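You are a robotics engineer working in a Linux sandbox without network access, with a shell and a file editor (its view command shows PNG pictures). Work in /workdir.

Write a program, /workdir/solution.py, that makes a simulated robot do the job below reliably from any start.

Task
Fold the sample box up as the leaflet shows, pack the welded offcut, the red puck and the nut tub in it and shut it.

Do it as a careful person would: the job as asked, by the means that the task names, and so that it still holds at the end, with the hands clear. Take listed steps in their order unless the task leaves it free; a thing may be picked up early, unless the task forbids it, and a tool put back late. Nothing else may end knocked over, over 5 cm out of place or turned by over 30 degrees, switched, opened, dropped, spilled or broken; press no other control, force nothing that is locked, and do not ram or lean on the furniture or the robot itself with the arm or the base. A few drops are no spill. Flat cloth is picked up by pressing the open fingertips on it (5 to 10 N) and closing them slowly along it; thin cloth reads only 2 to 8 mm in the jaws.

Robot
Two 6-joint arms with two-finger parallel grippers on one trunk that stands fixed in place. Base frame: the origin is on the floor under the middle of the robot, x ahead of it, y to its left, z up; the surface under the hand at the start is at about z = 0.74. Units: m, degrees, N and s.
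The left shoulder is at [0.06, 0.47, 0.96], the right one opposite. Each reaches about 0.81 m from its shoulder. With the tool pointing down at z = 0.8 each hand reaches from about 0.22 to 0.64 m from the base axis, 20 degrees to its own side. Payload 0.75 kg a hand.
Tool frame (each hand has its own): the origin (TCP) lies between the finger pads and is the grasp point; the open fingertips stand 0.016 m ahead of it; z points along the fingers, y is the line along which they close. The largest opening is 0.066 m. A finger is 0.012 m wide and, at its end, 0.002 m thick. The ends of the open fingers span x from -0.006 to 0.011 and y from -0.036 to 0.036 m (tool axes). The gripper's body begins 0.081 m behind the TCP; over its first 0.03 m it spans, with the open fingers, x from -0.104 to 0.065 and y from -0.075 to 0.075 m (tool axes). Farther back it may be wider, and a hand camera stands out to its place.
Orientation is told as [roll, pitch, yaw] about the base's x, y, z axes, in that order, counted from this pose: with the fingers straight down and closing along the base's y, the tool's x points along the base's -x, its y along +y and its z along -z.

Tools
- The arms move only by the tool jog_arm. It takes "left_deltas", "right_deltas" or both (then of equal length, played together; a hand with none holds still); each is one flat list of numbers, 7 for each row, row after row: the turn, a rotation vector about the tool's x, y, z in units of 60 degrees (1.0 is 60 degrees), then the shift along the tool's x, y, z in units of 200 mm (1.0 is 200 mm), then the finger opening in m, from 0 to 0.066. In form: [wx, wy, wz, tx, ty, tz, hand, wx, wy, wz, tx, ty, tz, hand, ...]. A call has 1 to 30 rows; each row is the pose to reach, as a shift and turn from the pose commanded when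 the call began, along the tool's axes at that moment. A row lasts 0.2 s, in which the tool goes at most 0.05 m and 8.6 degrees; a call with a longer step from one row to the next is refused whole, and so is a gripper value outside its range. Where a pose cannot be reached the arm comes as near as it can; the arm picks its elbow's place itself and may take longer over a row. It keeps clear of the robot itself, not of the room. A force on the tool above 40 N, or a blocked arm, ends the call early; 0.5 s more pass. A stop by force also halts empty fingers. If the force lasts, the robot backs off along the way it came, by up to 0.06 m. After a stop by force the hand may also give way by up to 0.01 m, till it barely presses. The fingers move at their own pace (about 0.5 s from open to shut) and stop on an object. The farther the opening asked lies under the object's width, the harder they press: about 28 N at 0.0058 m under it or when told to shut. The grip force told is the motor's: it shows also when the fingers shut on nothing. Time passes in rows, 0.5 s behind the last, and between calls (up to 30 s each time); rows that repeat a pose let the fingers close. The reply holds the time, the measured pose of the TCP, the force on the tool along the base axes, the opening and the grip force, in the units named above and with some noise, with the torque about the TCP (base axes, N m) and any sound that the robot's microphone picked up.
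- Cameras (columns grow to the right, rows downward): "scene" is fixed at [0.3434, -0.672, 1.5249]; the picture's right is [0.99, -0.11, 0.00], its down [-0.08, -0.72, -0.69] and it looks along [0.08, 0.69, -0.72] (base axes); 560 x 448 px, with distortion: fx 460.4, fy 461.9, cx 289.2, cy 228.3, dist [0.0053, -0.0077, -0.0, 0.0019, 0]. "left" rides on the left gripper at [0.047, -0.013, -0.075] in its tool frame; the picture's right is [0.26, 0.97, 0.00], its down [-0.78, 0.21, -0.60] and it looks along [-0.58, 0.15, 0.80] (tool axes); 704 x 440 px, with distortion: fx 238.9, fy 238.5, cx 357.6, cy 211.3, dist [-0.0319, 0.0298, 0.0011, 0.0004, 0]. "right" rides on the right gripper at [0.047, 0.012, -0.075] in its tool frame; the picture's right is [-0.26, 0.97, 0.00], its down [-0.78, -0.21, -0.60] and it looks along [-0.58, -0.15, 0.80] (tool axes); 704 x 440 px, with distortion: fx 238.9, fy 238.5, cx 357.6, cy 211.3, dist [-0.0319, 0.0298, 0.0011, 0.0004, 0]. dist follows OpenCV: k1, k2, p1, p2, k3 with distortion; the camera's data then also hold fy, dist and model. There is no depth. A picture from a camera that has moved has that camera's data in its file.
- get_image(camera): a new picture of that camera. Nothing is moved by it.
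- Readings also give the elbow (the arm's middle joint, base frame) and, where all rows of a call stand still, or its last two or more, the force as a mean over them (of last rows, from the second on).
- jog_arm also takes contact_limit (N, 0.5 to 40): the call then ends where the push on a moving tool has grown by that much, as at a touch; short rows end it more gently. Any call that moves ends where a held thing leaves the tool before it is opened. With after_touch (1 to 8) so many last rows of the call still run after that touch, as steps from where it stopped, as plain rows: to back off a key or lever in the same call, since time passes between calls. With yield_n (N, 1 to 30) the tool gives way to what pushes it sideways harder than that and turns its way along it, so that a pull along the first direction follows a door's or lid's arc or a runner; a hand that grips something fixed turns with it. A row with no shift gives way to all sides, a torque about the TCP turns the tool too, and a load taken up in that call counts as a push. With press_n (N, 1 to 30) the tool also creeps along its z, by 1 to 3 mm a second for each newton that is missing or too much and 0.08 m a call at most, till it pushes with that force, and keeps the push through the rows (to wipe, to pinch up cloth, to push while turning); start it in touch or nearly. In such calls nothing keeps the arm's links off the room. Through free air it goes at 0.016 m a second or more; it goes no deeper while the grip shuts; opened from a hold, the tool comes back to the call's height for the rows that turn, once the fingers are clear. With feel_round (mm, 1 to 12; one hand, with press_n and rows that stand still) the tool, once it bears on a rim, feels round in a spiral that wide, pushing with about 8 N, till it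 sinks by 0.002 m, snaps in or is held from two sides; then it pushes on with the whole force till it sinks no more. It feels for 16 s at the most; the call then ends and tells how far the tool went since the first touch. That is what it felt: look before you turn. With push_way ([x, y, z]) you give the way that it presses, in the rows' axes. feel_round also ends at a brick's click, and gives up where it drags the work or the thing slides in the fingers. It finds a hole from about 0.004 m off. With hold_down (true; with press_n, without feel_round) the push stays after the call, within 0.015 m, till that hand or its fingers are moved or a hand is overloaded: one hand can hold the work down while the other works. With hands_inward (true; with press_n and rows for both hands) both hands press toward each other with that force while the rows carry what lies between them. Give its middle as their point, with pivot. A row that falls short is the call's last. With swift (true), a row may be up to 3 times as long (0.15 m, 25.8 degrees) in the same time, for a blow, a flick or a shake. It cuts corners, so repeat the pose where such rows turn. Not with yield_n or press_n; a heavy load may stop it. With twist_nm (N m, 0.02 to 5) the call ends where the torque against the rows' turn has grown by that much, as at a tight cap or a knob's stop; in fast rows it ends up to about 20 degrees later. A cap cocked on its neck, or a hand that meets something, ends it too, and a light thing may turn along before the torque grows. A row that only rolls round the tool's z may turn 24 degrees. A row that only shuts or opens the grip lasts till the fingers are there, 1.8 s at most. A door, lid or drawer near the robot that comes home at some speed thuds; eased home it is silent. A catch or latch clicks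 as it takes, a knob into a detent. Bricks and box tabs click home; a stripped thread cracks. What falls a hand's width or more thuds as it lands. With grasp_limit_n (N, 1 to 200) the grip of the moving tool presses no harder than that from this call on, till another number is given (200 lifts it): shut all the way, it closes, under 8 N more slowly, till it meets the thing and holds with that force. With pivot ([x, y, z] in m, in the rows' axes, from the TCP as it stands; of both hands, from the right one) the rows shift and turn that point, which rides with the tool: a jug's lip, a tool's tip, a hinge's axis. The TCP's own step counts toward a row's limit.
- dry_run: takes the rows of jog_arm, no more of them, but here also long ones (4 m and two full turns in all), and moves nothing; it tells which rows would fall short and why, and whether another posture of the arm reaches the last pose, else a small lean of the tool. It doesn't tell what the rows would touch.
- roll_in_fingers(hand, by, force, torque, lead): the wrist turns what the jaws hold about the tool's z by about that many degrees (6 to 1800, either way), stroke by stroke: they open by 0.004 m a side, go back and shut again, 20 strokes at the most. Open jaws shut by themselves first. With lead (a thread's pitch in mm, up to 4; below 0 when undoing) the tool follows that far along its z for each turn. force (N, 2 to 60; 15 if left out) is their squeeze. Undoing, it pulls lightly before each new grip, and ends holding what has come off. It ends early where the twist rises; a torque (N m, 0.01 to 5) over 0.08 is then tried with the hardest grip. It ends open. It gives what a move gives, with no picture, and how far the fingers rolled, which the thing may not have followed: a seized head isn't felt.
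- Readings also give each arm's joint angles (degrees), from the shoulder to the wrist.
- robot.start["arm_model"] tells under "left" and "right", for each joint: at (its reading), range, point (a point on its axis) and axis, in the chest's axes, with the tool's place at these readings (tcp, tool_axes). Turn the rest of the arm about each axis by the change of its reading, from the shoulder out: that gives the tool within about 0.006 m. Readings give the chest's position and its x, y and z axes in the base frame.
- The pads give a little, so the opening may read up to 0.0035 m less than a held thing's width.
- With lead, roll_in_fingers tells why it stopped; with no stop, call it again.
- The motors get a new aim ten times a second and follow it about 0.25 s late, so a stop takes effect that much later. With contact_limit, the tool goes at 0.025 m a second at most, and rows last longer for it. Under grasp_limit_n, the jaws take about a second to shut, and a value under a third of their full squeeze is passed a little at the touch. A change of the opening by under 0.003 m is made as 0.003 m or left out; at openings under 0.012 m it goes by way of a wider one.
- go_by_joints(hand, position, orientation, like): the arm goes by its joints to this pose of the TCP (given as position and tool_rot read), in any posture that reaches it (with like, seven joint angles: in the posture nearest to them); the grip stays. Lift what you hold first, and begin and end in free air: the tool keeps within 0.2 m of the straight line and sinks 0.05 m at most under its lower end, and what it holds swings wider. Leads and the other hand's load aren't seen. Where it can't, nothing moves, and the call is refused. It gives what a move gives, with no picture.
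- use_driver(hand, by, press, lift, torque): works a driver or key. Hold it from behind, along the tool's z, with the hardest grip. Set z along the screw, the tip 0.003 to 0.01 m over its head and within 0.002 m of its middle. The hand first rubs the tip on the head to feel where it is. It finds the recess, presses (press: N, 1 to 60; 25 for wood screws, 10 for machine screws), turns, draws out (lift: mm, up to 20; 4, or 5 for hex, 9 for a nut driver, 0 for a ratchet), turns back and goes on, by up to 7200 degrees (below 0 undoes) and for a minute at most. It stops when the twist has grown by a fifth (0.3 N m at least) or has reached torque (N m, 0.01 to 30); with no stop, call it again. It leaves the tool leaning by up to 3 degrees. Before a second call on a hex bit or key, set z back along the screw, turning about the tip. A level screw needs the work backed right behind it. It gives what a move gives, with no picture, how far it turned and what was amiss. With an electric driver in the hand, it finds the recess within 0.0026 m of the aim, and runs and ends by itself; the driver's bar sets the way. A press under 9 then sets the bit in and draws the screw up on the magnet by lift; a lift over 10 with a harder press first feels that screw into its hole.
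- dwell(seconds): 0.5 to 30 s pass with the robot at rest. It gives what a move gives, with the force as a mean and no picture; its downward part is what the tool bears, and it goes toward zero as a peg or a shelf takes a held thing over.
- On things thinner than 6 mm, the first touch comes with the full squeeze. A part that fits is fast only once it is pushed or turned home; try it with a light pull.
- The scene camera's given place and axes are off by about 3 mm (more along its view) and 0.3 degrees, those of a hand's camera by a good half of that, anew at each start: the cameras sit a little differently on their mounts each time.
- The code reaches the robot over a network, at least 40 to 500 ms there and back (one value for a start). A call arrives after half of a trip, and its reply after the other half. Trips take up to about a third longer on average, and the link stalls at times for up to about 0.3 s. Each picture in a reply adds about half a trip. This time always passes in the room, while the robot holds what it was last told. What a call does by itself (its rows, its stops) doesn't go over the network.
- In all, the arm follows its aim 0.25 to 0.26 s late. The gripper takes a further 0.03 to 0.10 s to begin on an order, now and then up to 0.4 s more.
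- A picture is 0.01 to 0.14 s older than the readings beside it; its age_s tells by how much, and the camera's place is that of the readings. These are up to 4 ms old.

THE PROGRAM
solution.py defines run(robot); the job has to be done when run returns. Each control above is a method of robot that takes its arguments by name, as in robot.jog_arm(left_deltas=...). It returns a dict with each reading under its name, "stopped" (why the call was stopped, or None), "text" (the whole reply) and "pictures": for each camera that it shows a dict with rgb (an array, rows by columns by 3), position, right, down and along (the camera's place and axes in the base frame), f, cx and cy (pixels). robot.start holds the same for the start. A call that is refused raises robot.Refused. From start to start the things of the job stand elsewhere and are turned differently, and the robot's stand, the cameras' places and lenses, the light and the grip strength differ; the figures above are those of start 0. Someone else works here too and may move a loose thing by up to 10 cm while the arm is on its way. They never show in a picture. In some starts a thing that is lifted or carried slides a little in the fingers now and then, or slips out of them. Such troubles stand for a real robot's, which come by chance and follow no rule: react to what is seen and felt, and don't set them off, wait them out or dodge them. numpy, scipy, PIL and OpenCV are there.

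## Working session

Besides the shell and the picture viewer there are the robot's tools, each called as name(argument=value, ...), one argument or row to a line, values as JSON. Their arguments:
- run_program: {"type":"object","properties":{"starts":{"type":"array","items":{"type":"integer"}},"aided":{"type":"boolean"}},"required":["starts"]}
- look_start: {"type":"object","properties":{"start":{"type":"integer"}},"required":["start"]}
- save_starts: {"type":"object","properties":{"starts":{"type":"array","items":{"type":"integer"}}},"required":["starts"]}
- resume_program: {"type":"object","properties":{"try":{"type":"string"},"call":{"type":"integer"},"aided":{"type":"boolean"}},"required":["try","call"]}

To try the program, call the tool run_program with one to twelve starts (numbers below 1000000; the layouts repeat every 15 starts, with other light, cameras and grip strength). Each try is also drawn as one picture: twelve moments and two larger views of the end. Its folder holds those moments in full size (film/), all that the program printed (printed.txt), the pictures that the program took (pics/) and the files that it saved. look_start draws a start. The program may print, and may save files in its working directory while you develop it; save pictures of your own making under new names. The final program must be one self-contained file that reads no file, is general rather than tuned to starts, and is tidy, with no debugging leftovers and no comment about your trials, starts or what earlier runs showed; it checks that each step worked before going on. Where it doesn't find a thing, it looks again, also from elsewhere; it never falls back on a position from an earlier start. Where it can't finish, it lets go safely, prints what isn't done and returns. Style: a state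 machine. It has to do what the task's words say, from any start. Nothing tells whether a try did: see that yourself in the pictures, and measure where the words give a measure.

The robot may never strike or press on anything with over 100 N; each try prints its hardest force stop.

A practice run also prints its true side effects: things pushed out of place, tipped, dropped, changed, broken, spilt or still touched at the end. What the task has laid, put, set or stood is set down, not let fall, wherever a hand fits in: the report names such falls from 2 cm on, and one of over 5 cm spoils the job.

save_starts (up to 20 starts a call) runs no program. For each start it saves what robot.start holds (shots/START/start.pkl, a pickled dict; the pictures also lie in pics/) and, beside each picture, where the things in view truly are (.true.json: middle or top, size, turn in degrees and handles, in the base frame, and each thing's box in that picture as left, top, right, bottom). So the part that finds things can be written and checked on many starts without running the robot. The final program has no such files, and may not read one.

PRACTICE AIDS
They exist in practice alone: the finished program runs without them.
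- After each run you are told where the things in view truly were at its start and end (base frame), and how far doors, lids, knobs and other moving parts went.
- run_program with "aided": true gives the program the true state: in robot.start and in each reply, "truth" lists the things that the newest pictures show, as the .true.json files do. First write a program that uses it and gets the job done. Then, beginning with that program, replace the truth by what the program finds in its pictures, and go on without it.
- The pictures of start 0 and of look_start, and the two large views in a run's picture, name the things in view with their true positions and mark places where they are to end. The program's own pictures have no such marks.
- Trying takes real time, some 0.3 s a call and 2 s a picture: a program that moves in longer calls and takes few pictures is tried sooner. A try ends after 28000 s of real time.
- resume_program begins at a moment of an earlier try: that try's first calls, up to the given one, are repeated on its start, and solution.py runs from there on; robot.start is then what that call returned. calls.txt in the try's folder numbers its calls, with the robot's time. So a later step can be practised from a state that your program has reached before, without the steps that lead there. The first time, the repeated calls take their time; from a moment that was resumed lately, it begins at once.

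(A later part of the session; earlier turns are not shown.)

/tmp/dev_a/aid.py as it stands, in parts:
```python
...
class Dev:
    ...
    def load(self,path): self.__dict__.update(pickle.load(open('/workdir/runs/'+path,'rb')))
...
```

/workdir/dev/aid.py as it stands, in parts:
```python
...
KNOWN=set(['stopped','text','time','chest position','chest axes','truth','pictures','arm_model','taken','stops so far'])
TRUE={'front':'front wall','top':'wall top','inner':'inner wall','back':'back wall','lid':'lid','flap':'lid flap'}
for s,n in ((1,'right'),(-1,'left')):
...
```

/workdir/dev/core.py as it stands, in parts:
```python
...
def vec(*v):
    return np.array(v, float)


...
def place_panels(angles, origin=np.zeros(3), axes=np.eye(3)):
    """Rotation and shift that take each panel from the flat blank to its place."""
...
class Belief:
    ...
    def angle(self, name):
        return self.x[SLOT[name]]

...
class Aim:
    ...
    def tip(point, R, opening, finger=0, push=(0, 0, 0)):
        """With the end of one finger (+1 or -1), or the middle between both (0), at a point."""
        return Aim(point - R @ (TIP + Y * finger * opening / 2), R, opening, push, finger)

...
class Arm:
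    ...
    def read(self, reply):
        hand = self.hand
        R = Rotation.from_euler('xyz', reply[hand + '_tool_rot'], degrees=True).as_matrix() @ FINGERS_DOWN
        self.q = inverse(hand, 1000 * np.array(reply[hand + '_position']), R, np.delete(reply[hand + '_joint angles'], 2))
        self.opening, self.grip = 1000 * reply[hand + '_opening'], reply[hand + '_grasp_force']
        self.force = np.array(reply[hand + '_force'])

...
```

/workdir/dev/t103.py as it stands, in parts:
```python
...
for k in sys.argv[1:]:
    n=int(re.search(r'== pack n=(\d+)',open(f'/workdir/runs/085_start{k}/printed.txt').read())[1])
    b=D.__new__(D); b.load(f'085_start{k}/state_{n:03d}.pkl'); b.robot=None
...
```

```bash
cd /workdir/dev; cat > t111.py <<'E'
from job import *
import glob,re,sys,pickle
np.set_printoptions(precision=1,suppress=True)
for d in sorted(sum((glob.glob(f'../runs/{p}_*') for p in sys.argv[1:]),[])):
    t=open(d+'/printed.txt').read()
    m=re.search(r'== shut n=(\d+)',t)
    if not m: continue
    S=pickle.load(open(f'{d}/state_{int(m[1]):03d}.pkl','rb')); rest=S['T']['lid flap']['now']
    s=t[m.start():]; hand=re.search(r'shut the lid room \d+: (\w)',s)[1]
    out=[]
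    for r in re.findall(r'back=([\d.]+) lid=([\d.]+) flap=([\d.]+) \[(.*?)\] \[(.*?)\]',s)[:6]:
        b,l,f=map(float,r[:3]); g=[float(v) for v in r[3 if hand=='r' else 4].split()]
        ax,sh=place_panels({'back':b,'lid':l,'flap':f})['flap']; tip=(ax@vec(0,232.7,0)+sh)[1:]
        out.append(f'{f:3.0f}/{tip[0]:3.0f},{tip[1]:2.0f}/{tip[0]-g[1]:+2.0f}')
    print(d[8:].replace('start','').ljust(8),f'rest {rest:.0f}',*out,'FAIL' if 'shut: ' in s else '')
E
python3 t111.py 083 085 086; sed -n '/^class Belief/,/^class /p' core.py | head -190
```

```text
083_72   rest 52 FAIL
083_73   rest 54 
083_74   rest 53 
083_75   rest 53 FAIL
083_76   rest 53 
083_77   rest 49 
083_78   rest 54 
083_79   rest 53 
083_80   rest 56 
083_81   rest 53 
083_82   rest 55 FAIL
083_83   rest 50 
085_100  rest 48  50/-63,72/+1  66/-58,62/+1  80/-52,55/+1  95/-46,50/+1  90/-49,44/+1  88/-51,22/-2 
085_101  rest 49  62/-62,71/+2  76/-58,63/+1  84/-51,57/+1  96/-45,53/+1  88/-51,33/-3  87/-51,17/-4 
085_102  rest 51  64/-62,71/+1  76/-58,63/+0  82/-51,56/+1  97/-45,51/+0  88/-51,34/-2  88/-51,21/-2 
085_103  rest 55  61/-63,72/+0  73/-58,65/+1  86/-51,58/+1  97/-46,55/+0  92/-48,44/-0  88/-51,24/-2 
085_104  rest 54  61/-62,75/+1  76/-58,67/+0  84/-51,59/+1  95/-45,55/+1  90/-49,45/+1  88/-51,27/-2 
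085_106  rest 52  56/-61,71/+2  70/-57,64/+1  83/-50,56/+1  99/-43,53/+1  90/-50,36/-3  88/-51,24/-5 
085_107  rest 57  63/-64,62/+2  77/-59,57/+2  93/-52,53/+2 104/-47,52/+1 100/-47,35/+2  87/-51,16/-1 
085_96   rest 55  67/-61,71/+0  78/-56,66/+1  86/-49,58/+0  98/-43,54/+1  95/-46,47/+1  88/-51,24/-3 
085_97   rest 53  63/-62,70/+1  78/-57,64/+2  86/-51,55/+2  99/-45,52/+1  92/-49,43/+1  88/-51,24/-2 
085_98   rest 53  64/-63,67/+1  78/-58,61/+1  88/-51,54/+1  98/-45,52/+1  89/-51,32/-3  87/-51,20/-3 
085_99   rest 48  62/-62,71/+2  73/-58,62/+1  84/-50,55/+1  93/-46,51/-3  84/-52,47/-3  83/-53,40/-5 FAIL
086_105  rest 48  59/-63,72/+1  72/-58,65/+1  81/-51,56/+1  94/-46,52/+0  90/-49,45/+1  88/-51,24/-2 
086_108  rest 53  60/-63,71/+1  74/-59,63/+0  85/-51,56/+1  96/-45,53/+1  93/-48,43/+1  87/-51,20/-3 
086_109  rest 48  59/-63,66/+1  72/-58,59/+1  86/-50,52/+1  97/-46,46/-1  88/-51,31/-5  87/-51,18/-4 
086_110  rest 49  52/-64,76/+1  70/-60,68/+1  81/-53,60/+1  95/-45,56/+1  86/-51,48/+0  88/-51,28/-2 
086_111  rest 54  63/-62,73/+0  78/-57,66/+1  86/-50,58/+0  98/-43,54/+1  93/-48,45/+0  88/-51,23/-3 
086_112  rest 47  63/-62,72/+1  73/-57,64/+1  83/-51,55/+1  94/-46,53/+0  88/-49,48/+1  88/-51,31/-2 
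086_113  rest 56  69/-59,71/+1  78/-56,64/+1  87/-49,57/+1  98/-44,53/+1  90/-50,35/-2  87/-51,19/-4 
086_114  rest 53  64/-61,71/+2  78/-56,63/+2  84/-51,55/+1  99/-44,52/+1  91/-48,45/+2  88/-51,25/-2 
086_115  rest 48  64/-61,70/+1  71/-55,63/+2  87/-50,52/+1  87/-50,50/-6  79/-54,46/-6  77/-56,42/-6 FAIL
086_116  rest 54  58/-63,74/+2  72/-59,68/+1  89/-53,62/+1 100/-48,60/+1  98/-48,43/+1  88/-51,24/-1 
086_117  rest 52  66/-61,70/+1  77/-59,57/-2  85/-57,37/-6  94/-53,34/-9  88/-55,29/-7  88/-53,15/-5 
086_99   rest 49  63/-63,67/+1  74/-58,61/+2  83/-51,54/+2  97/-45,51/+1  96/-47,43/+1  88/-51,23/-3 
class Belief:
    """Gaussian estimate of the box's pose, its hinge angles, the arms' joint offsets and the scene camera's seat."""
    locked = ()  # dev

    def __init__(self):
        self.x = np.zeros(STATE_SIZE)
        self.x[2] = TABLE
        spread = np.full(STATE_SIZE, 0.02)
        spread[SCENE] = [4, 4, 4, 0.35, 0.35, 0.35]
        for hand in HANDS:
            spread[ARM[hand]] = [0.8, 0.8, 0.8, 2, 1.5, 2.5, 3, 3, 3]
        self.cov = np.diag(spread ** 2)
        self.mount = dict(MOUNT)
        self.locked = ()   # the creases that cannot move any more

    def copy(self):
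        twin = Belief()
        twin.adopt(self)
        return twin

    def adopt(self, source):
        self.x, self.cov, self.mount, self.locked = source.x.copy(), source.cov.copy(), source.mount, source.locked

    def at(self, place):
        """A copy with the box lying at a place (x, y, heading)."""
        twin = self.copy()
        twin.x[PLACE] = place
        return twin

    def reset(self, index, value, spread):
        index = np.arange(STATE_SIZE)[index]
        self.x[index], self.cov[index], self.cov[:, index] = value, 0, 0
        self.cov[index, index] = np.square(spread)

    def loosen(self, shift, turn):
        """Allow for the box having slid on the table."""
        self.cov[PLACE, PLACE] += vec(shift, shift, turn) ** 2

    def doubt(self, spread, names=HINGES):
        """Allow for creases having given way."""
        slots = [SLOT[name] for name in names if name not in self.locked]
        self.cov[slots, slots] += spread ** 2

    def expect(self, name, angle, spread):
        if name not in self.locked:
            self.reset(SLOT[name], angle, spread)

    def angle(self, name):
        return self.x[SLOT[name]]

    def way_to(self, place):
        return vec(*(place[:2] - self.x[:2]), wrap(place[2] - self.x[5]))

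    @property
    def angles(self):
        return dict(zip(HINGES, self.x[ANGLES]))

    @property
    def origin(self):
        return self.x[:3].copy()

    @property
    def axes(self):
        return rot(vec(self.x[3], self.x[4], 0)) @ rot(Z * self.x[5])

    def to_world(self, point):
        return self.origin + np.asarray(point, float) @ self.axes.T

    def to_box(self, point):
        return (point - self.origin) @ self.axes

    def placed(self):
        return place_panels(self.angles, self.origin, self.axes)

    def tool(self, hand, q):
        offsets = self.x[ARM[hand]]
        p, R, jacobian = forward(hand, q + offsets[:6])
        return p + offsets[6:], R, jacobian

    def joints(self, hand, p, R, near=None):
        offsets = self.x[ARM[hand]]
        return inverse(hand, p - offsets[6:], R, near) - offsets[:6]

    def seat(self, view):
        """Put the view's camera where the estimate has it. Returns how it shifts and turns with the state."""
        change = np.zeros((6, STATE_SIZE))
        if not view.hand:
            view.eye, view.axes = view.told[0] + self.x[SCENE][:3], rot(self.x[SCENE][3:]) @ view.told[1]
            change[:, SCENE] = np.eye(6)
            return change
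        p, R, jacobian = self.tool(view.hand, view.q)
        arm = R @ self.mount[view.hand][0]
        view.eye, view.axes = p + arm + self.x[JITTER][:3], rot(self.x[JITTER][3:]) @ R @ self.mount[view.hand][1]
        jacobian[:3] += np.radians(np.cross(jacobian[3:].T, arm)).T
        change[:, ARM[view.hand]] = np.c_[jacobian, np.eye(6)[:, :3]]
        change[:, JITTER] = np.eye(6)
        return change

    def edges(self, view, camera_change):
        """The box's edges that the view should show: pixels, normals, their change with the state, and whether card lies behind."""
        placed = self.placed()
        R = np.array([placed[name][0] for name in NAMES])[EDGE_PANEL]
        t = np.array([placed[name][1] for name in NAMES])[EDGE_PANEL]
        points = np.einsum('nij,nj->ni', R, EDGE_POINT) + t
        outward, up = np.einsum('nij,nj->ni', R, EDGE_NORMAL), R[:, :, 2]
        along = np.cross(up, outward)
        _, normals = view.normals(points, along, outward)
        lean = ((view.project(points + up) - view.project(points)) * normals).sum(1)
        points = points + up * np.sign(lean)[:, None] * CARD / 2
        pixels = view.project(points)
        gradient = np.stack([((view.project(points + 0.05 * e) - pixels) * normals).sum(1) / 0.05 for e in np.eye(3)], 1)
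        scale = np.linalg.norm(gradient, axis=1) + 1e-9
        height, width = view.rgb.shape[:2]
        shown = (pixels.min(1) > 5) & (pixels[:, 0] < width - 6) & (pixels[:, 1] < height - 6) \
            & ((points - view.eye) @ view.axes[:, 2] > 25)
        sideways = gradient / scale[:, None] ** 2
        distance = np.linalg.norm(points - view.eye, axis=1)
        shown &= (1 - cast(placed, view.eye, points + 0.5 * sideways).min(1)) * distance < 2.5
        behind = np.minimum(cast(placed, view.eye, points + 1.5 * sideways).min(1), cast(placed, view.eye, points + 4 * sideways).min(1))
        on_card = np.isfinite(behind)
        shown &= ~on_card | ((behind - 1) * distance > 5)

        def turning(pivot):
            return np.radians(np.cross(points - pivot, gradient))
        change = -np.c_[gradient, turning(view.eye)] @ camera_change
        change[:, POSE] += np.c_[gradient, turning(self.origin)]
        for name in HINGES:
            R, t = placed[name]
            change[:, SLOT[name]] = np.isin(EDGE_PANEL, MOVED_BY[name]) * (turning(R @ PANELS[name].pivot + t) @ (R @ PANELS[name].axis))
        return np.nonzero(shown)[0], pixels[shown], normals[shown], change[shown], on_card[shown]

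    def absorb(self, view):
        """Fit the estimate to the edges in a view. Returns the panel numbers of the edge points that fit,
        of those that were found or surely should have been, and of all that nothing hides."""
        self.reset(JITTER, 0, [0.4, 0.4, 0.4, 0.06, 0.06, 0.06])
        prior, information = self.x.copy(), np.linalg.inv(self.cov)
        for limit, tolerance in ((30, 6), (18, 3), (10, 1.5), (5, 0.8), (3, 0.5), (2, 0.4)):
            index, pixels, normals, change, on_card = self.edges(view, self.seat(view))
            if len(index) < 8:
                self.x = prior
                return [np.zeros(0, int)] * 3
            reach = np.clip(3 * np.sqrt(((change @ self.cov) * change).sum(1)), 2, limit)
            steps = view.find_steps(pixels, normals, reach, lambda a, b: is_card(a) & np.where(
                on_card[:, None], is_card(b), ~is_card(b) & (is_green(b) | ~is_dark(b))), np.where(on_card, CARD_ON_CARD, 7)[:, None])
            seen = np.isfinite(steps)
            H, steps, noise = change[seen], steps[seen], np.where(on_card[seen], 2.5, 1.0) * (0.6 + tolerance)
            update = np.zeros(STATE_SIZE)
            for easing in (3, 1.5, 1, 1):
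                weight = 1 / (1 + ((steps - H @ update) / (tolerance * easing)) ** 2) / noise ** 2
                total = information + H.T @ (weight[:, None] * H)
                update = np.linalg.solve(total, H.T @ (weight * steps) + information @ (prior - self.x))
            self.x += update
        self.cov = np.linalg.inv(total)
        self.seat(view)
        seen[seen] = abs(steps - H @ update) < 1
        within = view.colours(pixels - 3 * normals)
        hidden = is_colourless(within) | (within.max(-1) < 45) | is_gripper(view.colours(pixels + 2.5 * normals))
        return [EDGE_PANEL[index[chosen]] for chosen in (seen, seen | ~(hidden | on_card), seen | ~hidden)]

    def absorb_all(self, views, name=None):
        """Fit the estimate to some views. Returns those three counts of edge points: of all panels, or of those that a crease moves."""
        panels = MOVED_BY.get(name, range(len(NAMES)))
        return np.sum([[np.isin(found, panels).sum() for found in self.absorb(view)] for view in views], 0)

    def try_angles(self, views, angles):
        """Fit a copy to some views, starting from the angles of a crease and maybe of those beyond it.
        Returns how well the views bear that out, the share of the edge points that fit, and the copy."""
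        trial = self.copy()
        for name, angle in angles.items():
            trial.expect(name, angle, 7)
        fitting, sought, shown = trial.absorb_all(views, next(iter(angles)))
        return fitting - 0.55 * (shown - fitting), (fitting - 5) / (sought + 1), trial

    def guess(self, views, name, angles):
        """Expect a crease near the one of some angles that the views bear out best."""
        self.expect(name, max(angles, key=lambda angle: self.try_angles(views, {name: angle})[0]), 7)


# ---------------------------------------------------------------- moving the arms

OPEN = 66.0
MOST_LEAD = vec(3, 0.7, 0.7, 1.5, 1.5, 1)


class Trouble(Exception):
```

```bash
cd /workdir/dev; sed -n '/^class Straddle/,/def plan_bend\|^class /p' steps.py | head -60; grep -n "def " steps.py sight.py; sed -n '/    def straddle/,/^    def [a-z_]*(self.*):$/p' steps.py | head -70
```

```text
class Straddle:
    """Folding a flap up with one hand: one finger pins the panel that the flap is hinged to, and the
    other takes the flap's edge along by friction while the hand rolls about the pinning fingertip."""

    def __init__(self, name, hand, spot, lean, flip):
        self.hand, self.spot, self.lean, self.flip = hand, spot, lean, flip
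        self.outward, self.length = outward(name), depth(name)
        self.most, self.deepest = (38, 27) if 'ear' in kind(name) else (30, 14)
        self.begin_at(0)

    def begin_at(self, angle):
        self.start = max(angle, 0)
        self.inset = min(59.5 - self.length * cos(self.start) - 3 * sin(self.start), max(self.length + 3, 30))

    def aim(self, belief, roll, opening, lift=0.0, push=PRESS):
        R = tool_axes(belief.axes @ self.outward, self.lean, -roll, self.flip)
        pin = belief.to_world(self.spot - self.outward * self.inset + Z * (CARD + lift))
        return touch(pin, R, opening, -self.flip, -Z * push)

    def edge(self, angle, short=0.0):
        """The flap's outer face at its edge, or `short` of it, from the pinning fingertip: outward and up."""
        radius = self.length - short
        return vec(self.inset + radius * cos(angle) + 1.5 * sin(angle), radius * sin(angle) - 1.5 - 1.5 * cos(angle))

    def grip(self, angle):
        """Roll and opening that bring the flap to an angle."""
        edge, bite = self.edge(angle), min(self.edge(self.start)[1] + CARD, self.deepest)
        roll = np.clip(atan2(edge[1], edge[0]) - np.degrees(np.arcsin(min(1, bite / np.linalg.norm(edge)))), LEVEL, self.most)
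        if angle - roll > 90:
            roll = min(atan2(*self.edge(angle, bite)[::-1]), self.most)
            return roll, self.inset * (cos(roll) + sin(roll) * cos(angle - roll) / sin(angle - roll)) + 1.5
        return roll, edge @ [cos(roll), sin(roll)] - 0.1 * (edge @ [-sin(roll), cos(roll)])

    def stroke(self, belief, goal):
        """The aims of one stroke and the angle it gets to: the edge sticks to the pad until the flap is well ahead of the roll."""
        end = next(angle for angle in range(int(self.start), 181) if angle >= goal or self.grip(angle)[0] >= self.most)
        if end - self.most > 58:
            end = goal
        grips = [self.grip(angle) for angle in np.linspace(self.start, end, int((end - self.start) / 7) + 2)]
        return [self.aim(belief, roll, max(opening - 4, 3)) for roll, opening in grips], end

    def outline(self, belief):
        return [self.aim(belief, LEVEL, OPEN, lift, 0) for lift in (0, 45)] + [self.aim(belief, self.most, opening) for opening in (OPEN, 3)]


def strip_point(front, top, inner, radius=26):
    """A point of the inner wall's outer face, so far from its crease, and the face's normal, in the box's axes."""
    def way(angle):
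        return vec(0, -cos(angle), sin(angle))
    total = front + top + inner
    return PANELS['front'].pivot + 37.2 * way(front) + 6.7 * way(front + top) + radius * way(total) + 1.5 * way(total - 90), way(total - 90)


def floor_point(beyond, height):
    """A point so far outside the front wall's crease, and so high."""
    return vec(0, PANELS['front'].pivot[1] - beyond, height), Z


class Folder(Hands):
steps.py:13:def surface_points(number, spacing=11):
steps.py:22:def kind(name):
steps.py:26:def outward(name):
steps.py:31:def depth(name):
steps.py:36:def crease_spots(name, beyond=0.0):
steps.py:43:def parked(hand):
steps.py:48:def carried(aim, before, after):
steps.py:53:def leaning(hand, point, lean, swing=0.0):
steps.py:59:def swept(hand, aims):
steps.py:64:def ranked(options):
steps.py:69:def paired(first, second, plan):
steps.py:78:    def __init__(self, robot):
steps.py:84:    def angle(self, name):
steps.py:87:    def take_stock(self, but=None):
steps.py:92:    def card_points(self, angles=None, without=None):
steps.py:97:    def box_points(self, angles=None, without=None):
steps.py:103:    def room(self, hand, aims, obstacles=NOTHING):
steps.py:117:    def choose(self, options, what):
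steps.py:126:    def way_round(self, hand, start, goal):
steps.py:131:        def gap(via):
steps.py:137:    def travel(self, goals):
steps.py:147:    def park(self, *hands):
steps.py:152:    def approach(self, hand, aim, height):
steps.py:159:    def let_up(self, hand, lift=0.0):
steps.py:164:    def let_go(self, hand, opening=GAPE):
steps.py:168:    def withdraw(self):
steps.py:180:    def plan_pin(self, hand, spots, obstacles):
steps.py:188:    def press(self, hand, aim):
steps.py:195:    def handles(self):
steps.py:200:    def pinch_aims(self, name, upright=False):
steps.py:209:    def gaping(self, name, aim):
steps.py:214:    def descent(self, name, aim):
steps.py:217:    def pinch(self, hand, name, aim):
steps.py:225:    def plan_hold(self, hand, wall, obstacles):
steps.py:229:    def hold(self, hand, wall, aim):
steps.py:240:    def imagining(self, place):
steps.py:247:    def clearance(self, place):
steps.py:253:    def slide_path(self, place):
steps.py:261:    def plan_carry(self, path):
steps.py:269:    def carry(self, place):
steps.py:290:    def lies_at(self, place):
steps.py:294:    def find_place(self, plan, home):
steps.py:296:        def room_at(place):
steps.py:310:    def prepare(self, plan, home, what):
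steps.py:327:def spring_back(angle):
steps.py:336:    def __init__(self, name, hand, spot, lean, flip):
steps.py:342:    def begin_at(self, angle):
steps.py:346:    def aim(self, belief, roll, opening, lift=0.0, push=PRESS):
steps.py:351:    def edge(self, angle, short=0.0):
steps.py:356:    def grip(self, angle):
steps.py:365:    def stroke(self, belief, goal):
steps.py:373:    def outline(self, belief):
steps.py:377:def strip_point(front, top, inner, radius=26):
steps.py:379:    def way(angle):
steps.py:385:def floor_point(beyond, height):
steps.py:395:    def plan_straddle(self, name):
steps.py:402:    def straddle(self, name, goal, enough, home):
steps.py:441:    def swing(self, aim, name, angles, share):
steps.py:446:    def swung_points(self, name, angle):
steps.py:452:    def plan_bend(self, name, angle):
steps.py:472:    def bend(self, name, angle, home):
steps.py:495:    def ear_path(self, hand, name, angles, lean, face):
steps.py:497:        def point(angle):
steps.py:504:    def plan_ear(self, name, start, end):
steps.py:516:    def turn_ear(self, name, end, home):
steps.py:523:        def path(*angles):
steps.py:544:    def roll_path(self, side, flip, end_lean, front, top, inner):
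steps.py:549:        def aim(spot, x, turn, roll, lean, opening):
steps.py:553:        def both(angle, x, lean, second):
steps.py:571:    def plan_roll(self, side, rests):
steps.py:581:    def roll_front(self, side, home):
steps.py:585:        def path():
steps.py:609:    def pinch_wall(self, hand, *path):
steps.py:626:    def expect_wall(self, top, inner, spread, upright=UPRIGHTS):
steps.py:632:    def drag_down(self, hand):
steps.py:648:    def plan_seating(self, hand):
steps.py:655:    def press_down(self, hand):
steps.py:667:    def seat_tabs(self, hand):
sight.py:6:def morph(mask, operation, size):
sight.py:10:def blobs(mask, least):
sight.py:17:def robot_pixels(view):
sight.py:23:def evidence(view, colour):
sight.py:31:def posed(points, pose):
sight.py:35:def silhouette(view, solids, pose):
sight.py:43:def climb(score, x, steps, halvings):
sight.py:57:def match(view, values, solids, starts, steps):
sight.py:59:    def score(pose):
sight.py:70:def in_work_area(point):
sight.py:74:def seek_box(view, angles):
sight.py:88:def disc(radius, *levels):
sight.py:92:def block(*spans):
sight.py:99:    def __init__(self, name, colour, solids, sure):
sight.py:106:    def fit(self, view, pose, values=None):
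sight.py:113:    def seek(self, view, level):
sight.py:125:    def spheres(self, pose):
sight.py:130:def things_to_pack():
sight.py:140:    def __init__(self, views):
sight.py:148:        def patches(mask, least):
sight.py:160:    def margin(self, point):
sight.py:164:    def is_free(self, point, room=0):
sight.py:178:    def __init__(self, robot):
sight.py:183:    def absorb(self, views, name=None, guesses=()):
sight.py:204:    def look(self, *cameras):
sight.py:209:    def box_trials(self, views, shape):
sight.py:211:        def fitted(place, first):
sight.py:226:    def find_box(self, views):
sight.py:242:    def find_creases(self, views):
sight.py:259:    def find_items(self, views, items):
sight.py:276:    def note(self, item, pose):
sight.py:284:    def in_box(self, seat):
sight.py:287:    def whereabouts(self, item):
    def straddle(self, name, goal, enough, home):
        """Fold a flap toward `goal`, stroke by stroke and a little farther each time, until it stays at `enough`."""
        fold = self.prepare(lambda: self.plan_straddle(name), home, f'fold the {kind(name)}')
        belief, hand, idle = self.belief, fold.hand, 0
        self.park(other(hand))
        fold.begin_at(self.angle(name))
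        self.travel({hand: fold.aim(belief, LEVEL, OPEN, 45, 0)})
        self.look(hand)
        while idle < 3:
            fold.begin_at(self.angle(name))
            self.reach({hand: fold.aim(belief, LEVEL, OPEN, 8, 0)}, step=15)
            if fold.start < 15:
                self.look(hand)
            self.move({hand: [fold.aim(belief, LEVEL, OPEN, 0, 0), fold.aim(belief, LEVEL, OPEN)]}, step=4, stay=1)
            path, end = fold.stroke(belief, goal)
            self.mark(hand)  # dev
            self.move({hand: [fold.aim(belief, fold.grip(fold.start)[0], OPEN), path[0]]}, turn=4, step=5, stay=2, grasp_limit_n=9)
            self.move({hand: path}, turn=4, step=5, stay=3, grasp_limit_n=9 if end < 100 else 22)
            self.report(f'stroke to {end}', hand)  # dev
            away = path[-1].R[:, 1] * fold.flip
            eased, freed = path[-1].but(away * 5, push=NO_PUSH), path[-1].but(away * (OPEN - path[-1].opening) / 2 + Z * 2, OPEN, NO_PUSH)
            over = fold.aim(belief, LEVEL, OPEN, 22, 0)
            self.move({hand: [eased, freed, freed.but(Z * 10), over]}, step=8, stay=1, free=True, grasp_limit_n=200)
            views = [self.view(hand)]
            beside = within_reach(hand, over.but(Z * 28 + belief.axes @ fold.outward * 50))
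            beside = beside if self.room(hand, [beside]) > -10 else over.but(Z * 28)
            self.move({hand: [over.but(Z * 24), beside]}, stay=1, free=True)
            belief.loosen(3, 1.5)
            self.absorb(views + [self.view(hand)], name, np.arange(fold.start, max(spring_back(end), fold.start) + 14, 11))
            self.report('rest', None, True)  # dev
            if self.angle(name) >= enough:
                return
            self.move({hand: [over.but(Z * 24)]}, free=True)
            idle += self.angle(name) < fold.start + 4
            goal = min(goal + 5 * (end == goal), 176)
        raise Trouble(f'the {kind(name)} does not stay up')

    # ---- a fresh crease, with both hands

    def swing(self, aim, name, angles, share):
```

```bash
cd /workdir; for r in 086_start115 085_start99 086_start112 086_start109 086_start113 085_start107; do echo $r; awk '/^== fold_lid_flaps/{p=1} /^== raise_back/{p=0} p' runs/$r/printed.txt | tail -9 | cut -c1-140; done; sed -n '/^class Looker\|^class Sight\|    def absorb(self, views/,/def find_items/p' dev/sight.py dev/core.py dev/steps.py | head -120
```

```text
086_start115
[474] rest: W-=94
  > bend the flap room 30: l side 1 [84 0 8][0 3 -9]  0.8 [0 211 4][0 -2 -10]
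[479] pinched: |l e[1 1 -1] o2
[483] pressed: |r e[1 0 -1] o0
[484] swung: back=-8 lid=-3 flap=48 box[376 -8 884 154] |l e[-1 -3 -1] o2 |r e[1 0 -1] o0
[490] bent: back=0 flap=9 box[399 50 741 155]
  > fold the flap room 12: r [0 204] 0 1
[499] stroke to 84: lid=-0 flap=93 |r e[0 1 -1] o38
[503] rest: flap=48 box[404 60 742 155]
085_start99
[477] rest: W-=95
  > bend the flap room 25: l side 1 [84 0 8][0 3 -9]  0.8 [-40 211 3][0 0 -10]
[482] pinched: |l e[0 1 0] o2
[486] pressed: |r e[0 1 0] o0
[487] swung: back=-9 lid=-3 flap=49 box[373 -7 885 152] |l e[-1 -3 -1] o2 |r e[0 1 0] o0
[493] bent: back=0 flap=9 box[402 49 742 152]
  > fold the flap room 12: r [0 204] 0 1
[501] stroke to 82: lid=-0 flap=94 |r e[1 1 -1] o39
[505] rest: flap=48 box[405 57 742 152]
086_start112
[520] pressed: |r e[0 0 -1] o0
[521] swung: back=-8 lid=-3 flap=48 box[370 -1 883 150] |l e[-1 -5 -1] o2 |r e[0 0 -1] o0
[527] bent: back=1 flap=9 box[400 51 741 150]
  > move the box room 38: l side 1 [84 0 6][0 0 -10]
[532] pinched: |l e[1 0 -1] o2
[536] carried: box[405 38 741 155] |l e[-3 2 4] o58
  > fold the flap room 14: r [0 204] 0 1
[546] stroke to 87: lid=-0 flap=92 |r e[1 3 -1] o39
[550] rest: flap=47 box[410 49 742 155]
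086_start109
[506] rest: W-=93
  > bend the flap room 6: l side 1 [84 0 8][0 3 -9]  0.8 [-40 211 3][0 0 -10]
[511] pinched: |l e[-2 2 1] o2
[516] pressed: |r e[1 0 0] o0
[517] swung: back=-9 lid=-4 flap=50 box[379 -14 885 153] |l e[-2 -1 1] o2 |r e[1 1 0] o0
[523] bent: back=0 lid=-1 flap=9 box[406 42 741 154]
  > fold the flap room 11: r [-40 204] 0 1
[532] stroke to 87: flap=93 |r e[0 2 -1] o38
[536] rest: flap=48 box[409 52 742 154]
086_start113
[515] pinched: |l e[0 2 0] o2
[520] pressed: |r e[0 2 0] o0
[521] swung: back=-9 lid=-3 flap=48 box[367 -3 884 149] |l e[0 -2 -3] o2 |r e[0 2 0] o0
[527] bent: back=-0 flap=10 box[398 50 742 149]
  > fold the flap room 12: r [0 204] 0 -1
[537] stroke to 83: lid=0 flap=93 |r e[0 1 -1] o38
[541] rest: flap=48 box[403 57 742 149]
[548] stroke to 96: flap=105 |r e[0 2 -1] o32
[552] rest: flap=56 box[409 68 742 149]
085_start107
[503] pinched: |l e[-1 0 -1] o2
[507] pressed: |r e[-1 1 0] o0
[508] swung: back=-9 lid=-4 flap=49 box[381 -14 885 156] |l e[-2 -3 1] o2 |r e[-1 1 0] o0
[514] bent: back=-0 lid=-0 flap=10 box[405 41 742 156]
  > fold the flap room 13: r [0 204] 0 1
[522] stroke to 82: flap=77 |r e[0 5 0] o44
[526] rest: flap=39 box[410 50 742 156]
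[533] stroke to 96: flap=108 |r e[0 0 -1] o32
[537] rest: flap=57 box[414 58 742 156]
    def absorb(self, views, name=None, guesses=()):
        """Bring the belief up to date with some views; a crease's angle is sought from each of the guesses."""
        trials = []
        for doubt in (0, 1):
            trial = self.belief.copy()
            trial.loosen(12 * doubt, 4 * doubt)
            trial.doubt(4 * doubt)
            if name:
                trial.guess(views, name, guesses)
            fitting, sought, _ = trial.absorb_all(views)
            trials.append(((fitting + 3) / (sought + 4) - 0.05 * doubt, trial))
            if trials[-1][0] > 0.7:
                break
        share, trial = max(trials, key=lambda entry: entry[0])
        self.saw(views, trial, [entry[0] for entry in trials])  # dev
        if share < 0.45:
            raise Trouble('the box does not look as it should')
        self.belief.adopt(trial)
        for view in views:
            self.belief.seat(view)

    def look(self, *cameras):
        views = [self.view(camera) for camera in cameras]
        self.absorb(views)
        return views[0]

    def box_trials(self, views, shape):
        """Counts of edge points and beliefs for a box with its lid in some shape: first where it was, then wherever a view has card."""
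        def fitted(place, first):
            trial = guess.copy()
            trial.reset(PLACE, place, [20, 20, 6])
            return *trial.absorb_all([first] + [view for view in views if view is not first])[:2], trial
        guess = self.belief.copy()
        for name, angle in zip(COVER, shape):
            guess.expect(name, angle, 6)
        yield fitted(guess.x[PLACE], views[0])
        for view in views:
            guess.seat(view)
            pose = seek_box(view, guess.angles)
            if pose is not None:
                yield fitted(pose[[0, 1, 3]], view)
                yield fitted(vec(*posed(vec(0, 90, 0), pose)[:2], pose[3] + 180), view)

    def find_box(self, views):
        """Find the box anywhere in some views, with its creases about as they were and its lid anyhow. Returns whether it was found."""
        searches = [self.box_trials(views, shape) for shape in (COVER_SHAPES if self.belief.angle('back') > 14 else [()])]
        trials = [next(search) for search in searches]
        if all(fitting < 0.85 * sought + 30 for fitting, sought, _ in trials):
            trials = [max([trial, *search], key=lambda entry: entry[0]) for trial, search in zip(trials, searches)]
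        self.trials = trials  # dev
        fitting, sought, trial = max(trials, key=lambda entry: 3 * entry[0] - 2 * entry[1])
        self.saw(views, trial, [fitting, sought])  # dev
        if fitting < 0.5 * sought + 30:
            return False
        self.belief.adopt(trial)
        for view in views:
            self.belief.seat(view)
        return True

    def find_creases(self, views):
        """Seek anew the angle of each crease whose panels the views do not show where they should be."""
        belief = self.belief
        belief.loosen(4, 2)
        for name in HINGES:
            if name in belief.locked or name in STRIP[1:]:
                continue
            names = STRIP if name == 'front' else (name,)
            support, share, kept = belief.try_angles(views, {crease: belief.angle(crease) for crease in names})
            trials = [(support + 5, share, kept)]
            if share < (0.9 if name == 'front' else 0.6):
                guesses = STRIP_SHAPES if name == 'front' else [(angle,) for angle in range(0, 100, 16)]
                trials += [belief.try_angles(views, dict(zip(names, guess))) for guess in guesses]
            for crease in names:
                belief.expect(crease, max(trials, key=lambda trial: trial[0])[2].angle(crease), 5)
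        self.absorb(views)

    def find_items(self, views, items):
```

```bash
cd /workdir/dev; cat > t112.py <<'E'
from job import *
import glob,re,sys,pickle
o=[]
for d in sorted(sum((glob.glob(f'../runs/{p}_*') for p in sys.argv[1:]),[])):
    t=open(d+'/printed.txt').read()
    m=re.search(r'== raise_back_wall n=(\d+)',t)
    if not m: continue
    S=pickle.load(open(f'{d}/state_{int(m[1]):03d}.pkl','rb')); 
    s=t[t.rfind('> fold the flap',0,m.start()):m.start()]
    o.append((round(S['T']['lid flap']['now'],1),round(S['belief'].angle('flap'),1),re.findall(r'stroke to (\d+):.*?flap=(\d+)',s)))
for r in sorted(o): print(*r)
E
python3 t112.py 083 085 086; grep -n "COVER\|STRIP" sight.py | head; sed -n '/    def move(self/,/    def view/p' core.py | head -130
```

```text
46.9 48.9 [('87', '92')]
47.7 48.1 [('84', '93')]
47.7 48.5 [('81', '92')]
48.0 48.6 [('87', '93')]
48.0 49.5 [('80', '93')]
48.4 49.8 [('82', '94')]
48.6 50.5 [('85', '94')]
48.9 50.1 [('85', '96')]
49.0 49.6 [('85', '96')]
49.2 50.2 [('84', '94')]
50.0 51.2 [('83', '97')]
51.2 53.0 [('85', '77'), ('96', '97')]
51.6 52.3 [('80', '87'), ('96', '98')]
52.2 53.6 [('80', '86'), ('96', '100')]
52.4 54.3 [('80', '85'), ('96', '100')]
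52.6 54.0 [('80', '87'), ('96', '101')]
52.7 52.7 [('82', '87'), ('96', '101')]
52.8 53.0 [('80', '86'), ('96', '101')]
52.8 53.2 [('80', '84'), ('96', '101')]
52.9 51.8 [('81', '90'), ('96', '100')]
53.0 49.6 [('76', '73'), ('96', '102')]
53.0 54.1 [('76', '82'), ('96', '101')]
53.2 53.2 [('83', '90'), ('96', '101')]
53.2 54.1 [('79', '88'), ('96', '101')]
53.3 53.4 [('78', '85'), ('96', '102')]
53.8 54.9 [('83', '76'), ('96', '102')]
54.0 54.0 [('80', '88'), ('96', '103')]
54.0 55.1 [('82', '91'), ('96', '103')]
54.3 55.0 [('81', '89'), ('96', '104')]
54.5 55.3 [('77', '75'), ('96', '104')]
54.7 54.7 [('80', '86'), ('96', '104')]
55.0 58.4 [('79', '88'), ('96', '104')]
55.1 55.7 [('83', '75'), ('96', '106')]
55.7 57.3 [('83', '93'), ('96', '105')]
56.4 57.4 [('96', '109')]
56.9 57.3 [('82', '77'), ('96', '108')]
170:STRIP, STRIP_SHAPES = ('front', 'top', 'inner'), ((4, 0, 0), (28, 0, 0), (51, 5, 3), (51, 32, 8), (51, 54, 22),
172:COVER, COVER_SHAPES = ('back', 'lid', 'flap'), ((22, 0, 52), (42, 3, 52), (45, 24, 52), (48, 45, 45), (86.5, 96, 83))
216:        for name, angle in zip(COVER, shape):
228:        searches = [self.box_trials(views, shape) for shape in (COVER_SHAPES if self.belief.angle('back') > 14 else [()])]
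247:            if name in belief.locked or name in STRIP[1:]:
249:            names = STRIP if name == 'front' else (name,)
253:                guesses = STRIP_SHAPES if name == 'front' else [(angle,) for angle in range(0, 100, 16)]
    def move(self, paths, step=25.0, turn=6.0, stay=0, free=False, **options):
        """Take each hand through its list of aims (of equal length), at most `step` mm and `turn` degrees a row.
        Work on the card is taken up again after a stop; a stop in free air is trouble."""
        present = {hand: self.aim(hand) for hand in HANDS}
        at_work = 'contact_limit' not in options and (not free or any(present[hand].push.any() for hand in paths))
        rows = self.rows_through([dict(zip(paths, aims)) for aims in zip(*paths.values())], step, turn)
        self.vet(rows)
        for hand in paths:
            self.arms[hand].lead *= not free
        for chances in (2, 1, 0):
            done, stop = self.play(rows + rows[-1:] * stay, options)
            if not stop:
                break
            if not (chances and at_work):
                raise Trouble(stop)
            rows = self.rows_through([{**present, **row} for row in rows[done:] or rows[-1:]], step, turn)
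        for hand in paths if free else ():
            self.arms[hand].settle()

    def rows_through(self, stations, step, turn):
        stations, rows = [{hand: self.aim(hand) for hand in stations[0]}, *stations], []
        for before, after in zip(stations, stations[1:]):
            counts, ways = zip(*(way_between(hand, before[hand], after[hand], step, turn) for hand in after))
            rows += [{hand: way(share) for hand, way in zip(after, ways)} for share in shares(max(counts))]
        return rows

    def vet(self, rows):
        """Make sure that the hands can reach some rows of aims, and that the arms do not run into each other."""
        present = {hand: self.aim(hand) for hand in HANDS}
        least = min(gap_between_arms(present), 0) - 4
        for row in rows:
            for hand, aim in row.items():
                if not reachable(hand, aim):
                    raise Trouble(f'the {hand} hand cannot reach {aim.p.round()}')
            if gap_between_arms({**present, **row}) < least:
                raise Trouble('the arms would meet')

    def play(self, rows, options):
        """Send rows of aims to the robot. Returns how many of them were done, and why it stopped, if it did."""
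        hands = list(rows[0])
        commands, numbers = [np.array([np.r_[self.arms[hand].sent, self.arms[hand].aimed_opening] for hand in hands])], [0]
        for number, row in enumerate(rows):
            last, new = commands[-1], np.array([self.arms[hand].command(self.belief, row[hand]) for hand in hands])
            for share in shares(max(map(rows_needed, hands, last, new))):
                commands.append(last + (new - last) * share)
                numbers.append(number)
        for first in range(0, len(commands) - 1, 30):
            batch = np.array(commands[first:first + 31])
            stop = self.jog({hand: jog_rows(hand, batch[:, k]) for k, hand in enumerate(hands)}, options)
            if stop:
                told = re.search(r'in row (\d+)', stop)
                return numbers[first + min(int(told[1]) if told else 1, len(batch) - 1)], stop
        return len(rows), None

    def jog(self, rows, options):
        """Returns why the robot stopped the move, if it did; both arms then rest where they are."""
        try:
            reply = self.call('jog_arm', **{hand + '_deltas': deltas for hand, deltas in rows.items()}, **options)
            fault = 'an arm fell short' if not reply['stopped'] and any('out of reach' in key for key in reply) else None
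        except self.robot.Refused as refusal:
            fault = str(refusal)
        for hand in rows if fault else HANDS if reply['stopped'] else ():
            self.arms[hand].halt(bool(fault) or 'force' in reply['stopped'])
        if fault:
            raise Trouble(fault)
        return reply['stopped']

    def miss(self, hand):
        return np.linalg.norm(self.actual(hand).p - self.aim(hand).p)

    def reach(self, goals, within=1.5, **options):
        """Move through free air, and correct until the hands are there."""
        for _ in range(3):
            self.move({hand: [goal] for hand, goal in goals.items()}, free=True, **options)
            goals = {hand: goal for hand, goal in goals.items() if self.miss(hand) > within}
            if not goals:
                break

    def shove(self, paths, **options):
        """Move against a light load, and make up for how far the hands were held back."""
        self.move(paths, **options)
        for hand in paths:
            self.arms[hand].lean_in()

    def view(self, camera):
```

```bash
cd /workdir; awk '/^== shut n=657/{p=1} p' runs/085_start99/printed.txt | head -70 | cut -c1-150
```

```text
== shut n=657 t=1196 cpu=132
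  > shut the lid room 30: r 0 [-3 -5 -8] [0 4 -9]
[661] pressed: |l e[1 -1 0] o0
[665] back up: back=77 lid=62 |l e[1 -1 0] o0 |r e[-3 1 0] o0
[666] lid over: lid=67 |l e[1 -1 0] o0 |r e[3 -6 -2] o0
[670] lid low: back=81(87) lid=76 flap=50(44) BE+=89(94) |l e[1 2 1] o0 |r e[0 -4 0] o0
[674] flap (-67, 47, 65): |l e[2 4 4] o0 |r e[-1 -4 0] o0
       back=81.6 lid=76.1 flap=50.4 [2 -66 52] [-1 -5 70]
[675] flap (-62, 43, 65): flap=57 |l e[2 4 2] o0 |r e[-1 -4 0] o0
       back=81.4 lid=76.4 flap=56.6 [2 -61 46] [-1 -6 70]
[676] flap (-54, 42, 66): flap=68 |l e[2 -1 -2] o0 |r e[-1 -3 1] o0
       back=81.3 lid=76.4 flap=67.8 [1 -57 41] [-1 -5 70]
[677] flap (-45, 42, 68): flap=73 box[426 10 741 -157] |l e[-1 -3 -2] o0 |r e[-5 2 3] o0
       back=81.1 lid=75.9 flap=73.1 [-1 -50 41] [-5 -1 71]
[678] flap (-46, 42, 76): |l e[-1 -3 -2] o0 |r e[-6 5 11] o0
       back=81.1 lid=76.2 flap=71.4 [-1 -51 41] [-6 -1 70]
shut: the flap does not go in
== recover n=678 t=1260 cpu=134
   items fcut in[53 -9 -179] e[-3 -4] puck in[-8 22 -202] e[3 -1]  tub in[-49 -9 -202] e[5 -2]
[691] recovered: back=51 lid=47 flap=50(44) BE+=89(95) BE-=88(94) box[428 -1 741 -158]
== shut n=691 t=1281 cpu=148
  > move the box room 8: r side 1 [84 -35 6][0 0 -10]
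   !! 695 stopped in row 1 (right hand): the force on the tool passed its limit at 40 N (the readings are from after the stop); the commanded pose is 
shut: stopped in row 1 (right hand): the force on the tool passed its limit at 40 N (the readings are from after the stop); the commanded pose is now 
== recover n=695 t=1303 cpu=149
   items fcut in[52 -11 -179] e[-2 -4] puck in[-6 22 -201] e[4 -1]  tub in[-45 -10 -201] e[3 -1]
[706] recovered: flap=50(44) BE+=89(95) BE-=88(94)
== shut n=706 t=1319 cpu=158
  > move the box room 3: r side 1 [84 -35 6][0 0 -10]
   !! 711 stopped in row 1 (right hand): the force on the tool passed its limit at 40 N (the readings are from after the stop); the commanded pose is 
shut: stopped in row 1 (right hand): the force on the tool passed its limit at 40 N (the readings are from after the stop); the commanded pose is now 
== recover n=711 t=1337 cpu=159
   items fcut in[53 -13 -186] e[-1 -9] puck in[-5 26 -201] e[5 -5]  tub in[-45 -9 -201] e[4 -3]
[722] recovered: flap=50(44) BE+=89(95) W+=90(83) BE-=88(94)
== shut n=722 t=1353 cpu=172
  > move the box room 1: l side 1 [84 35 9][0 6 -8]
[728] pinched: box[432 4 741 -157] |l e[-3 -2 0] o2
[732] carried: top=83 flap=50(44) BE+=89(95) W+=90(84) BE-=88(94) box[425 12 741 -158] |l e[4 -5 -5] o58
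  > move the box room 3: r side 1 [84 -35 6][0 0 -10]
[739] pinched: |r e[-10 2 7] o24
shut: the fingers did not close on the card
== recover n=739 t=1401 cpu=174
   !! 740 {'right hand out of reach, approached as far as the arm can': "row 1 (row 1: the arm can't take that pose from this posture; short by 0.0 m 
recover: an arm fell short
== recover n=740 t=1402 cpu=174
   items fcut in[59 -16 -92] e[5 -14] puck in[1 28 -202] e[4 -4]  tub in[-40 -6 -202] e[4 -2]
[767] recovered: flap=50(44) BE+=89(95) W+=90(83) BE-=88(95) box[435 17 741 -158]
== shut n=767 t=1440 cpu=196
  > move the box room 0: l side -1 [-84 -35 6][0 0 -10]
[773] pinched: |l e[-1 1 4] o2
[777] carried: flap=50(43) BE+=89(95) W+=90(83) BE-=88(95) |l e[-3 3 3] o57
  > move the box room 5: l side -1 [-84 -35 6][0 0 -10]
[783] pinched: |l e[-2 1 2] o2
[787] carried: flap=50(43) BE+=88(95) W+=90(83) BE-=88(95) box[414 26 741 -155] |l e[-2 2 4] o58
  > shut the lid room 25: r 0 [-2 -6 -8] [0 4 -9]
[792] pressed: |l e[1 -1 0] o0
[796] back up: back=76 lid=61 |l e[1 -1 0] o0 |r e[-5 2 1] o0
[797] lid over: lid=67 |l e[1 -1 0] o0 |r e[2 -6 -2] o0
[801] lid low: back=81(90) lid=75(64) BE+=89(94) W+=90(83) BE-=89(94) |l e[2 -1 1] o0 |r e[-1 -3 1] o0
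[805] flap (-63, 57, 65): |l e[1 2 2] o0 |r e[-1 -3 -1] o0
       back=81.2 lid=76.7 flap=50.4 [1 -64 61] [-1 -5 68]
[806] flap (-59, 50, 65): flap=62 |l e[1 2 2] o0 |r e[-1 -3 -1] o0
       back=81.2 lid=77.0 flap=62.5 [1 -59 53] [-1 -5 68]
[807] flap (-53, 43, 66): flap=81 |l e[1 2 2] o0 |r e[-1 -3 -1] o0
       back=81.2 lid=77.4 flap=80.9 [1 -53 46] [-1 -5 67]
[808] flap (-45, 42, 68): flap=89 |l e[0 0 0] o0 |r e[-2 -1 0] o0
       back=81.2 lid=77.6 flap=88.9 [0 -47 44] [-2 -4 67]
[809] flap (-46, 42, 76): lid=81 flap=86 |l e[0 -1 -2] o0 |r e[-4 1 3] o0
       back=81.2 lid=80.8 flap=85.8 [0 -50 41] [-4 -5 61]
[810] flap (-48, 42, 83): |l e[4 2 0] o0 |r e[-3 2 6] o0
```

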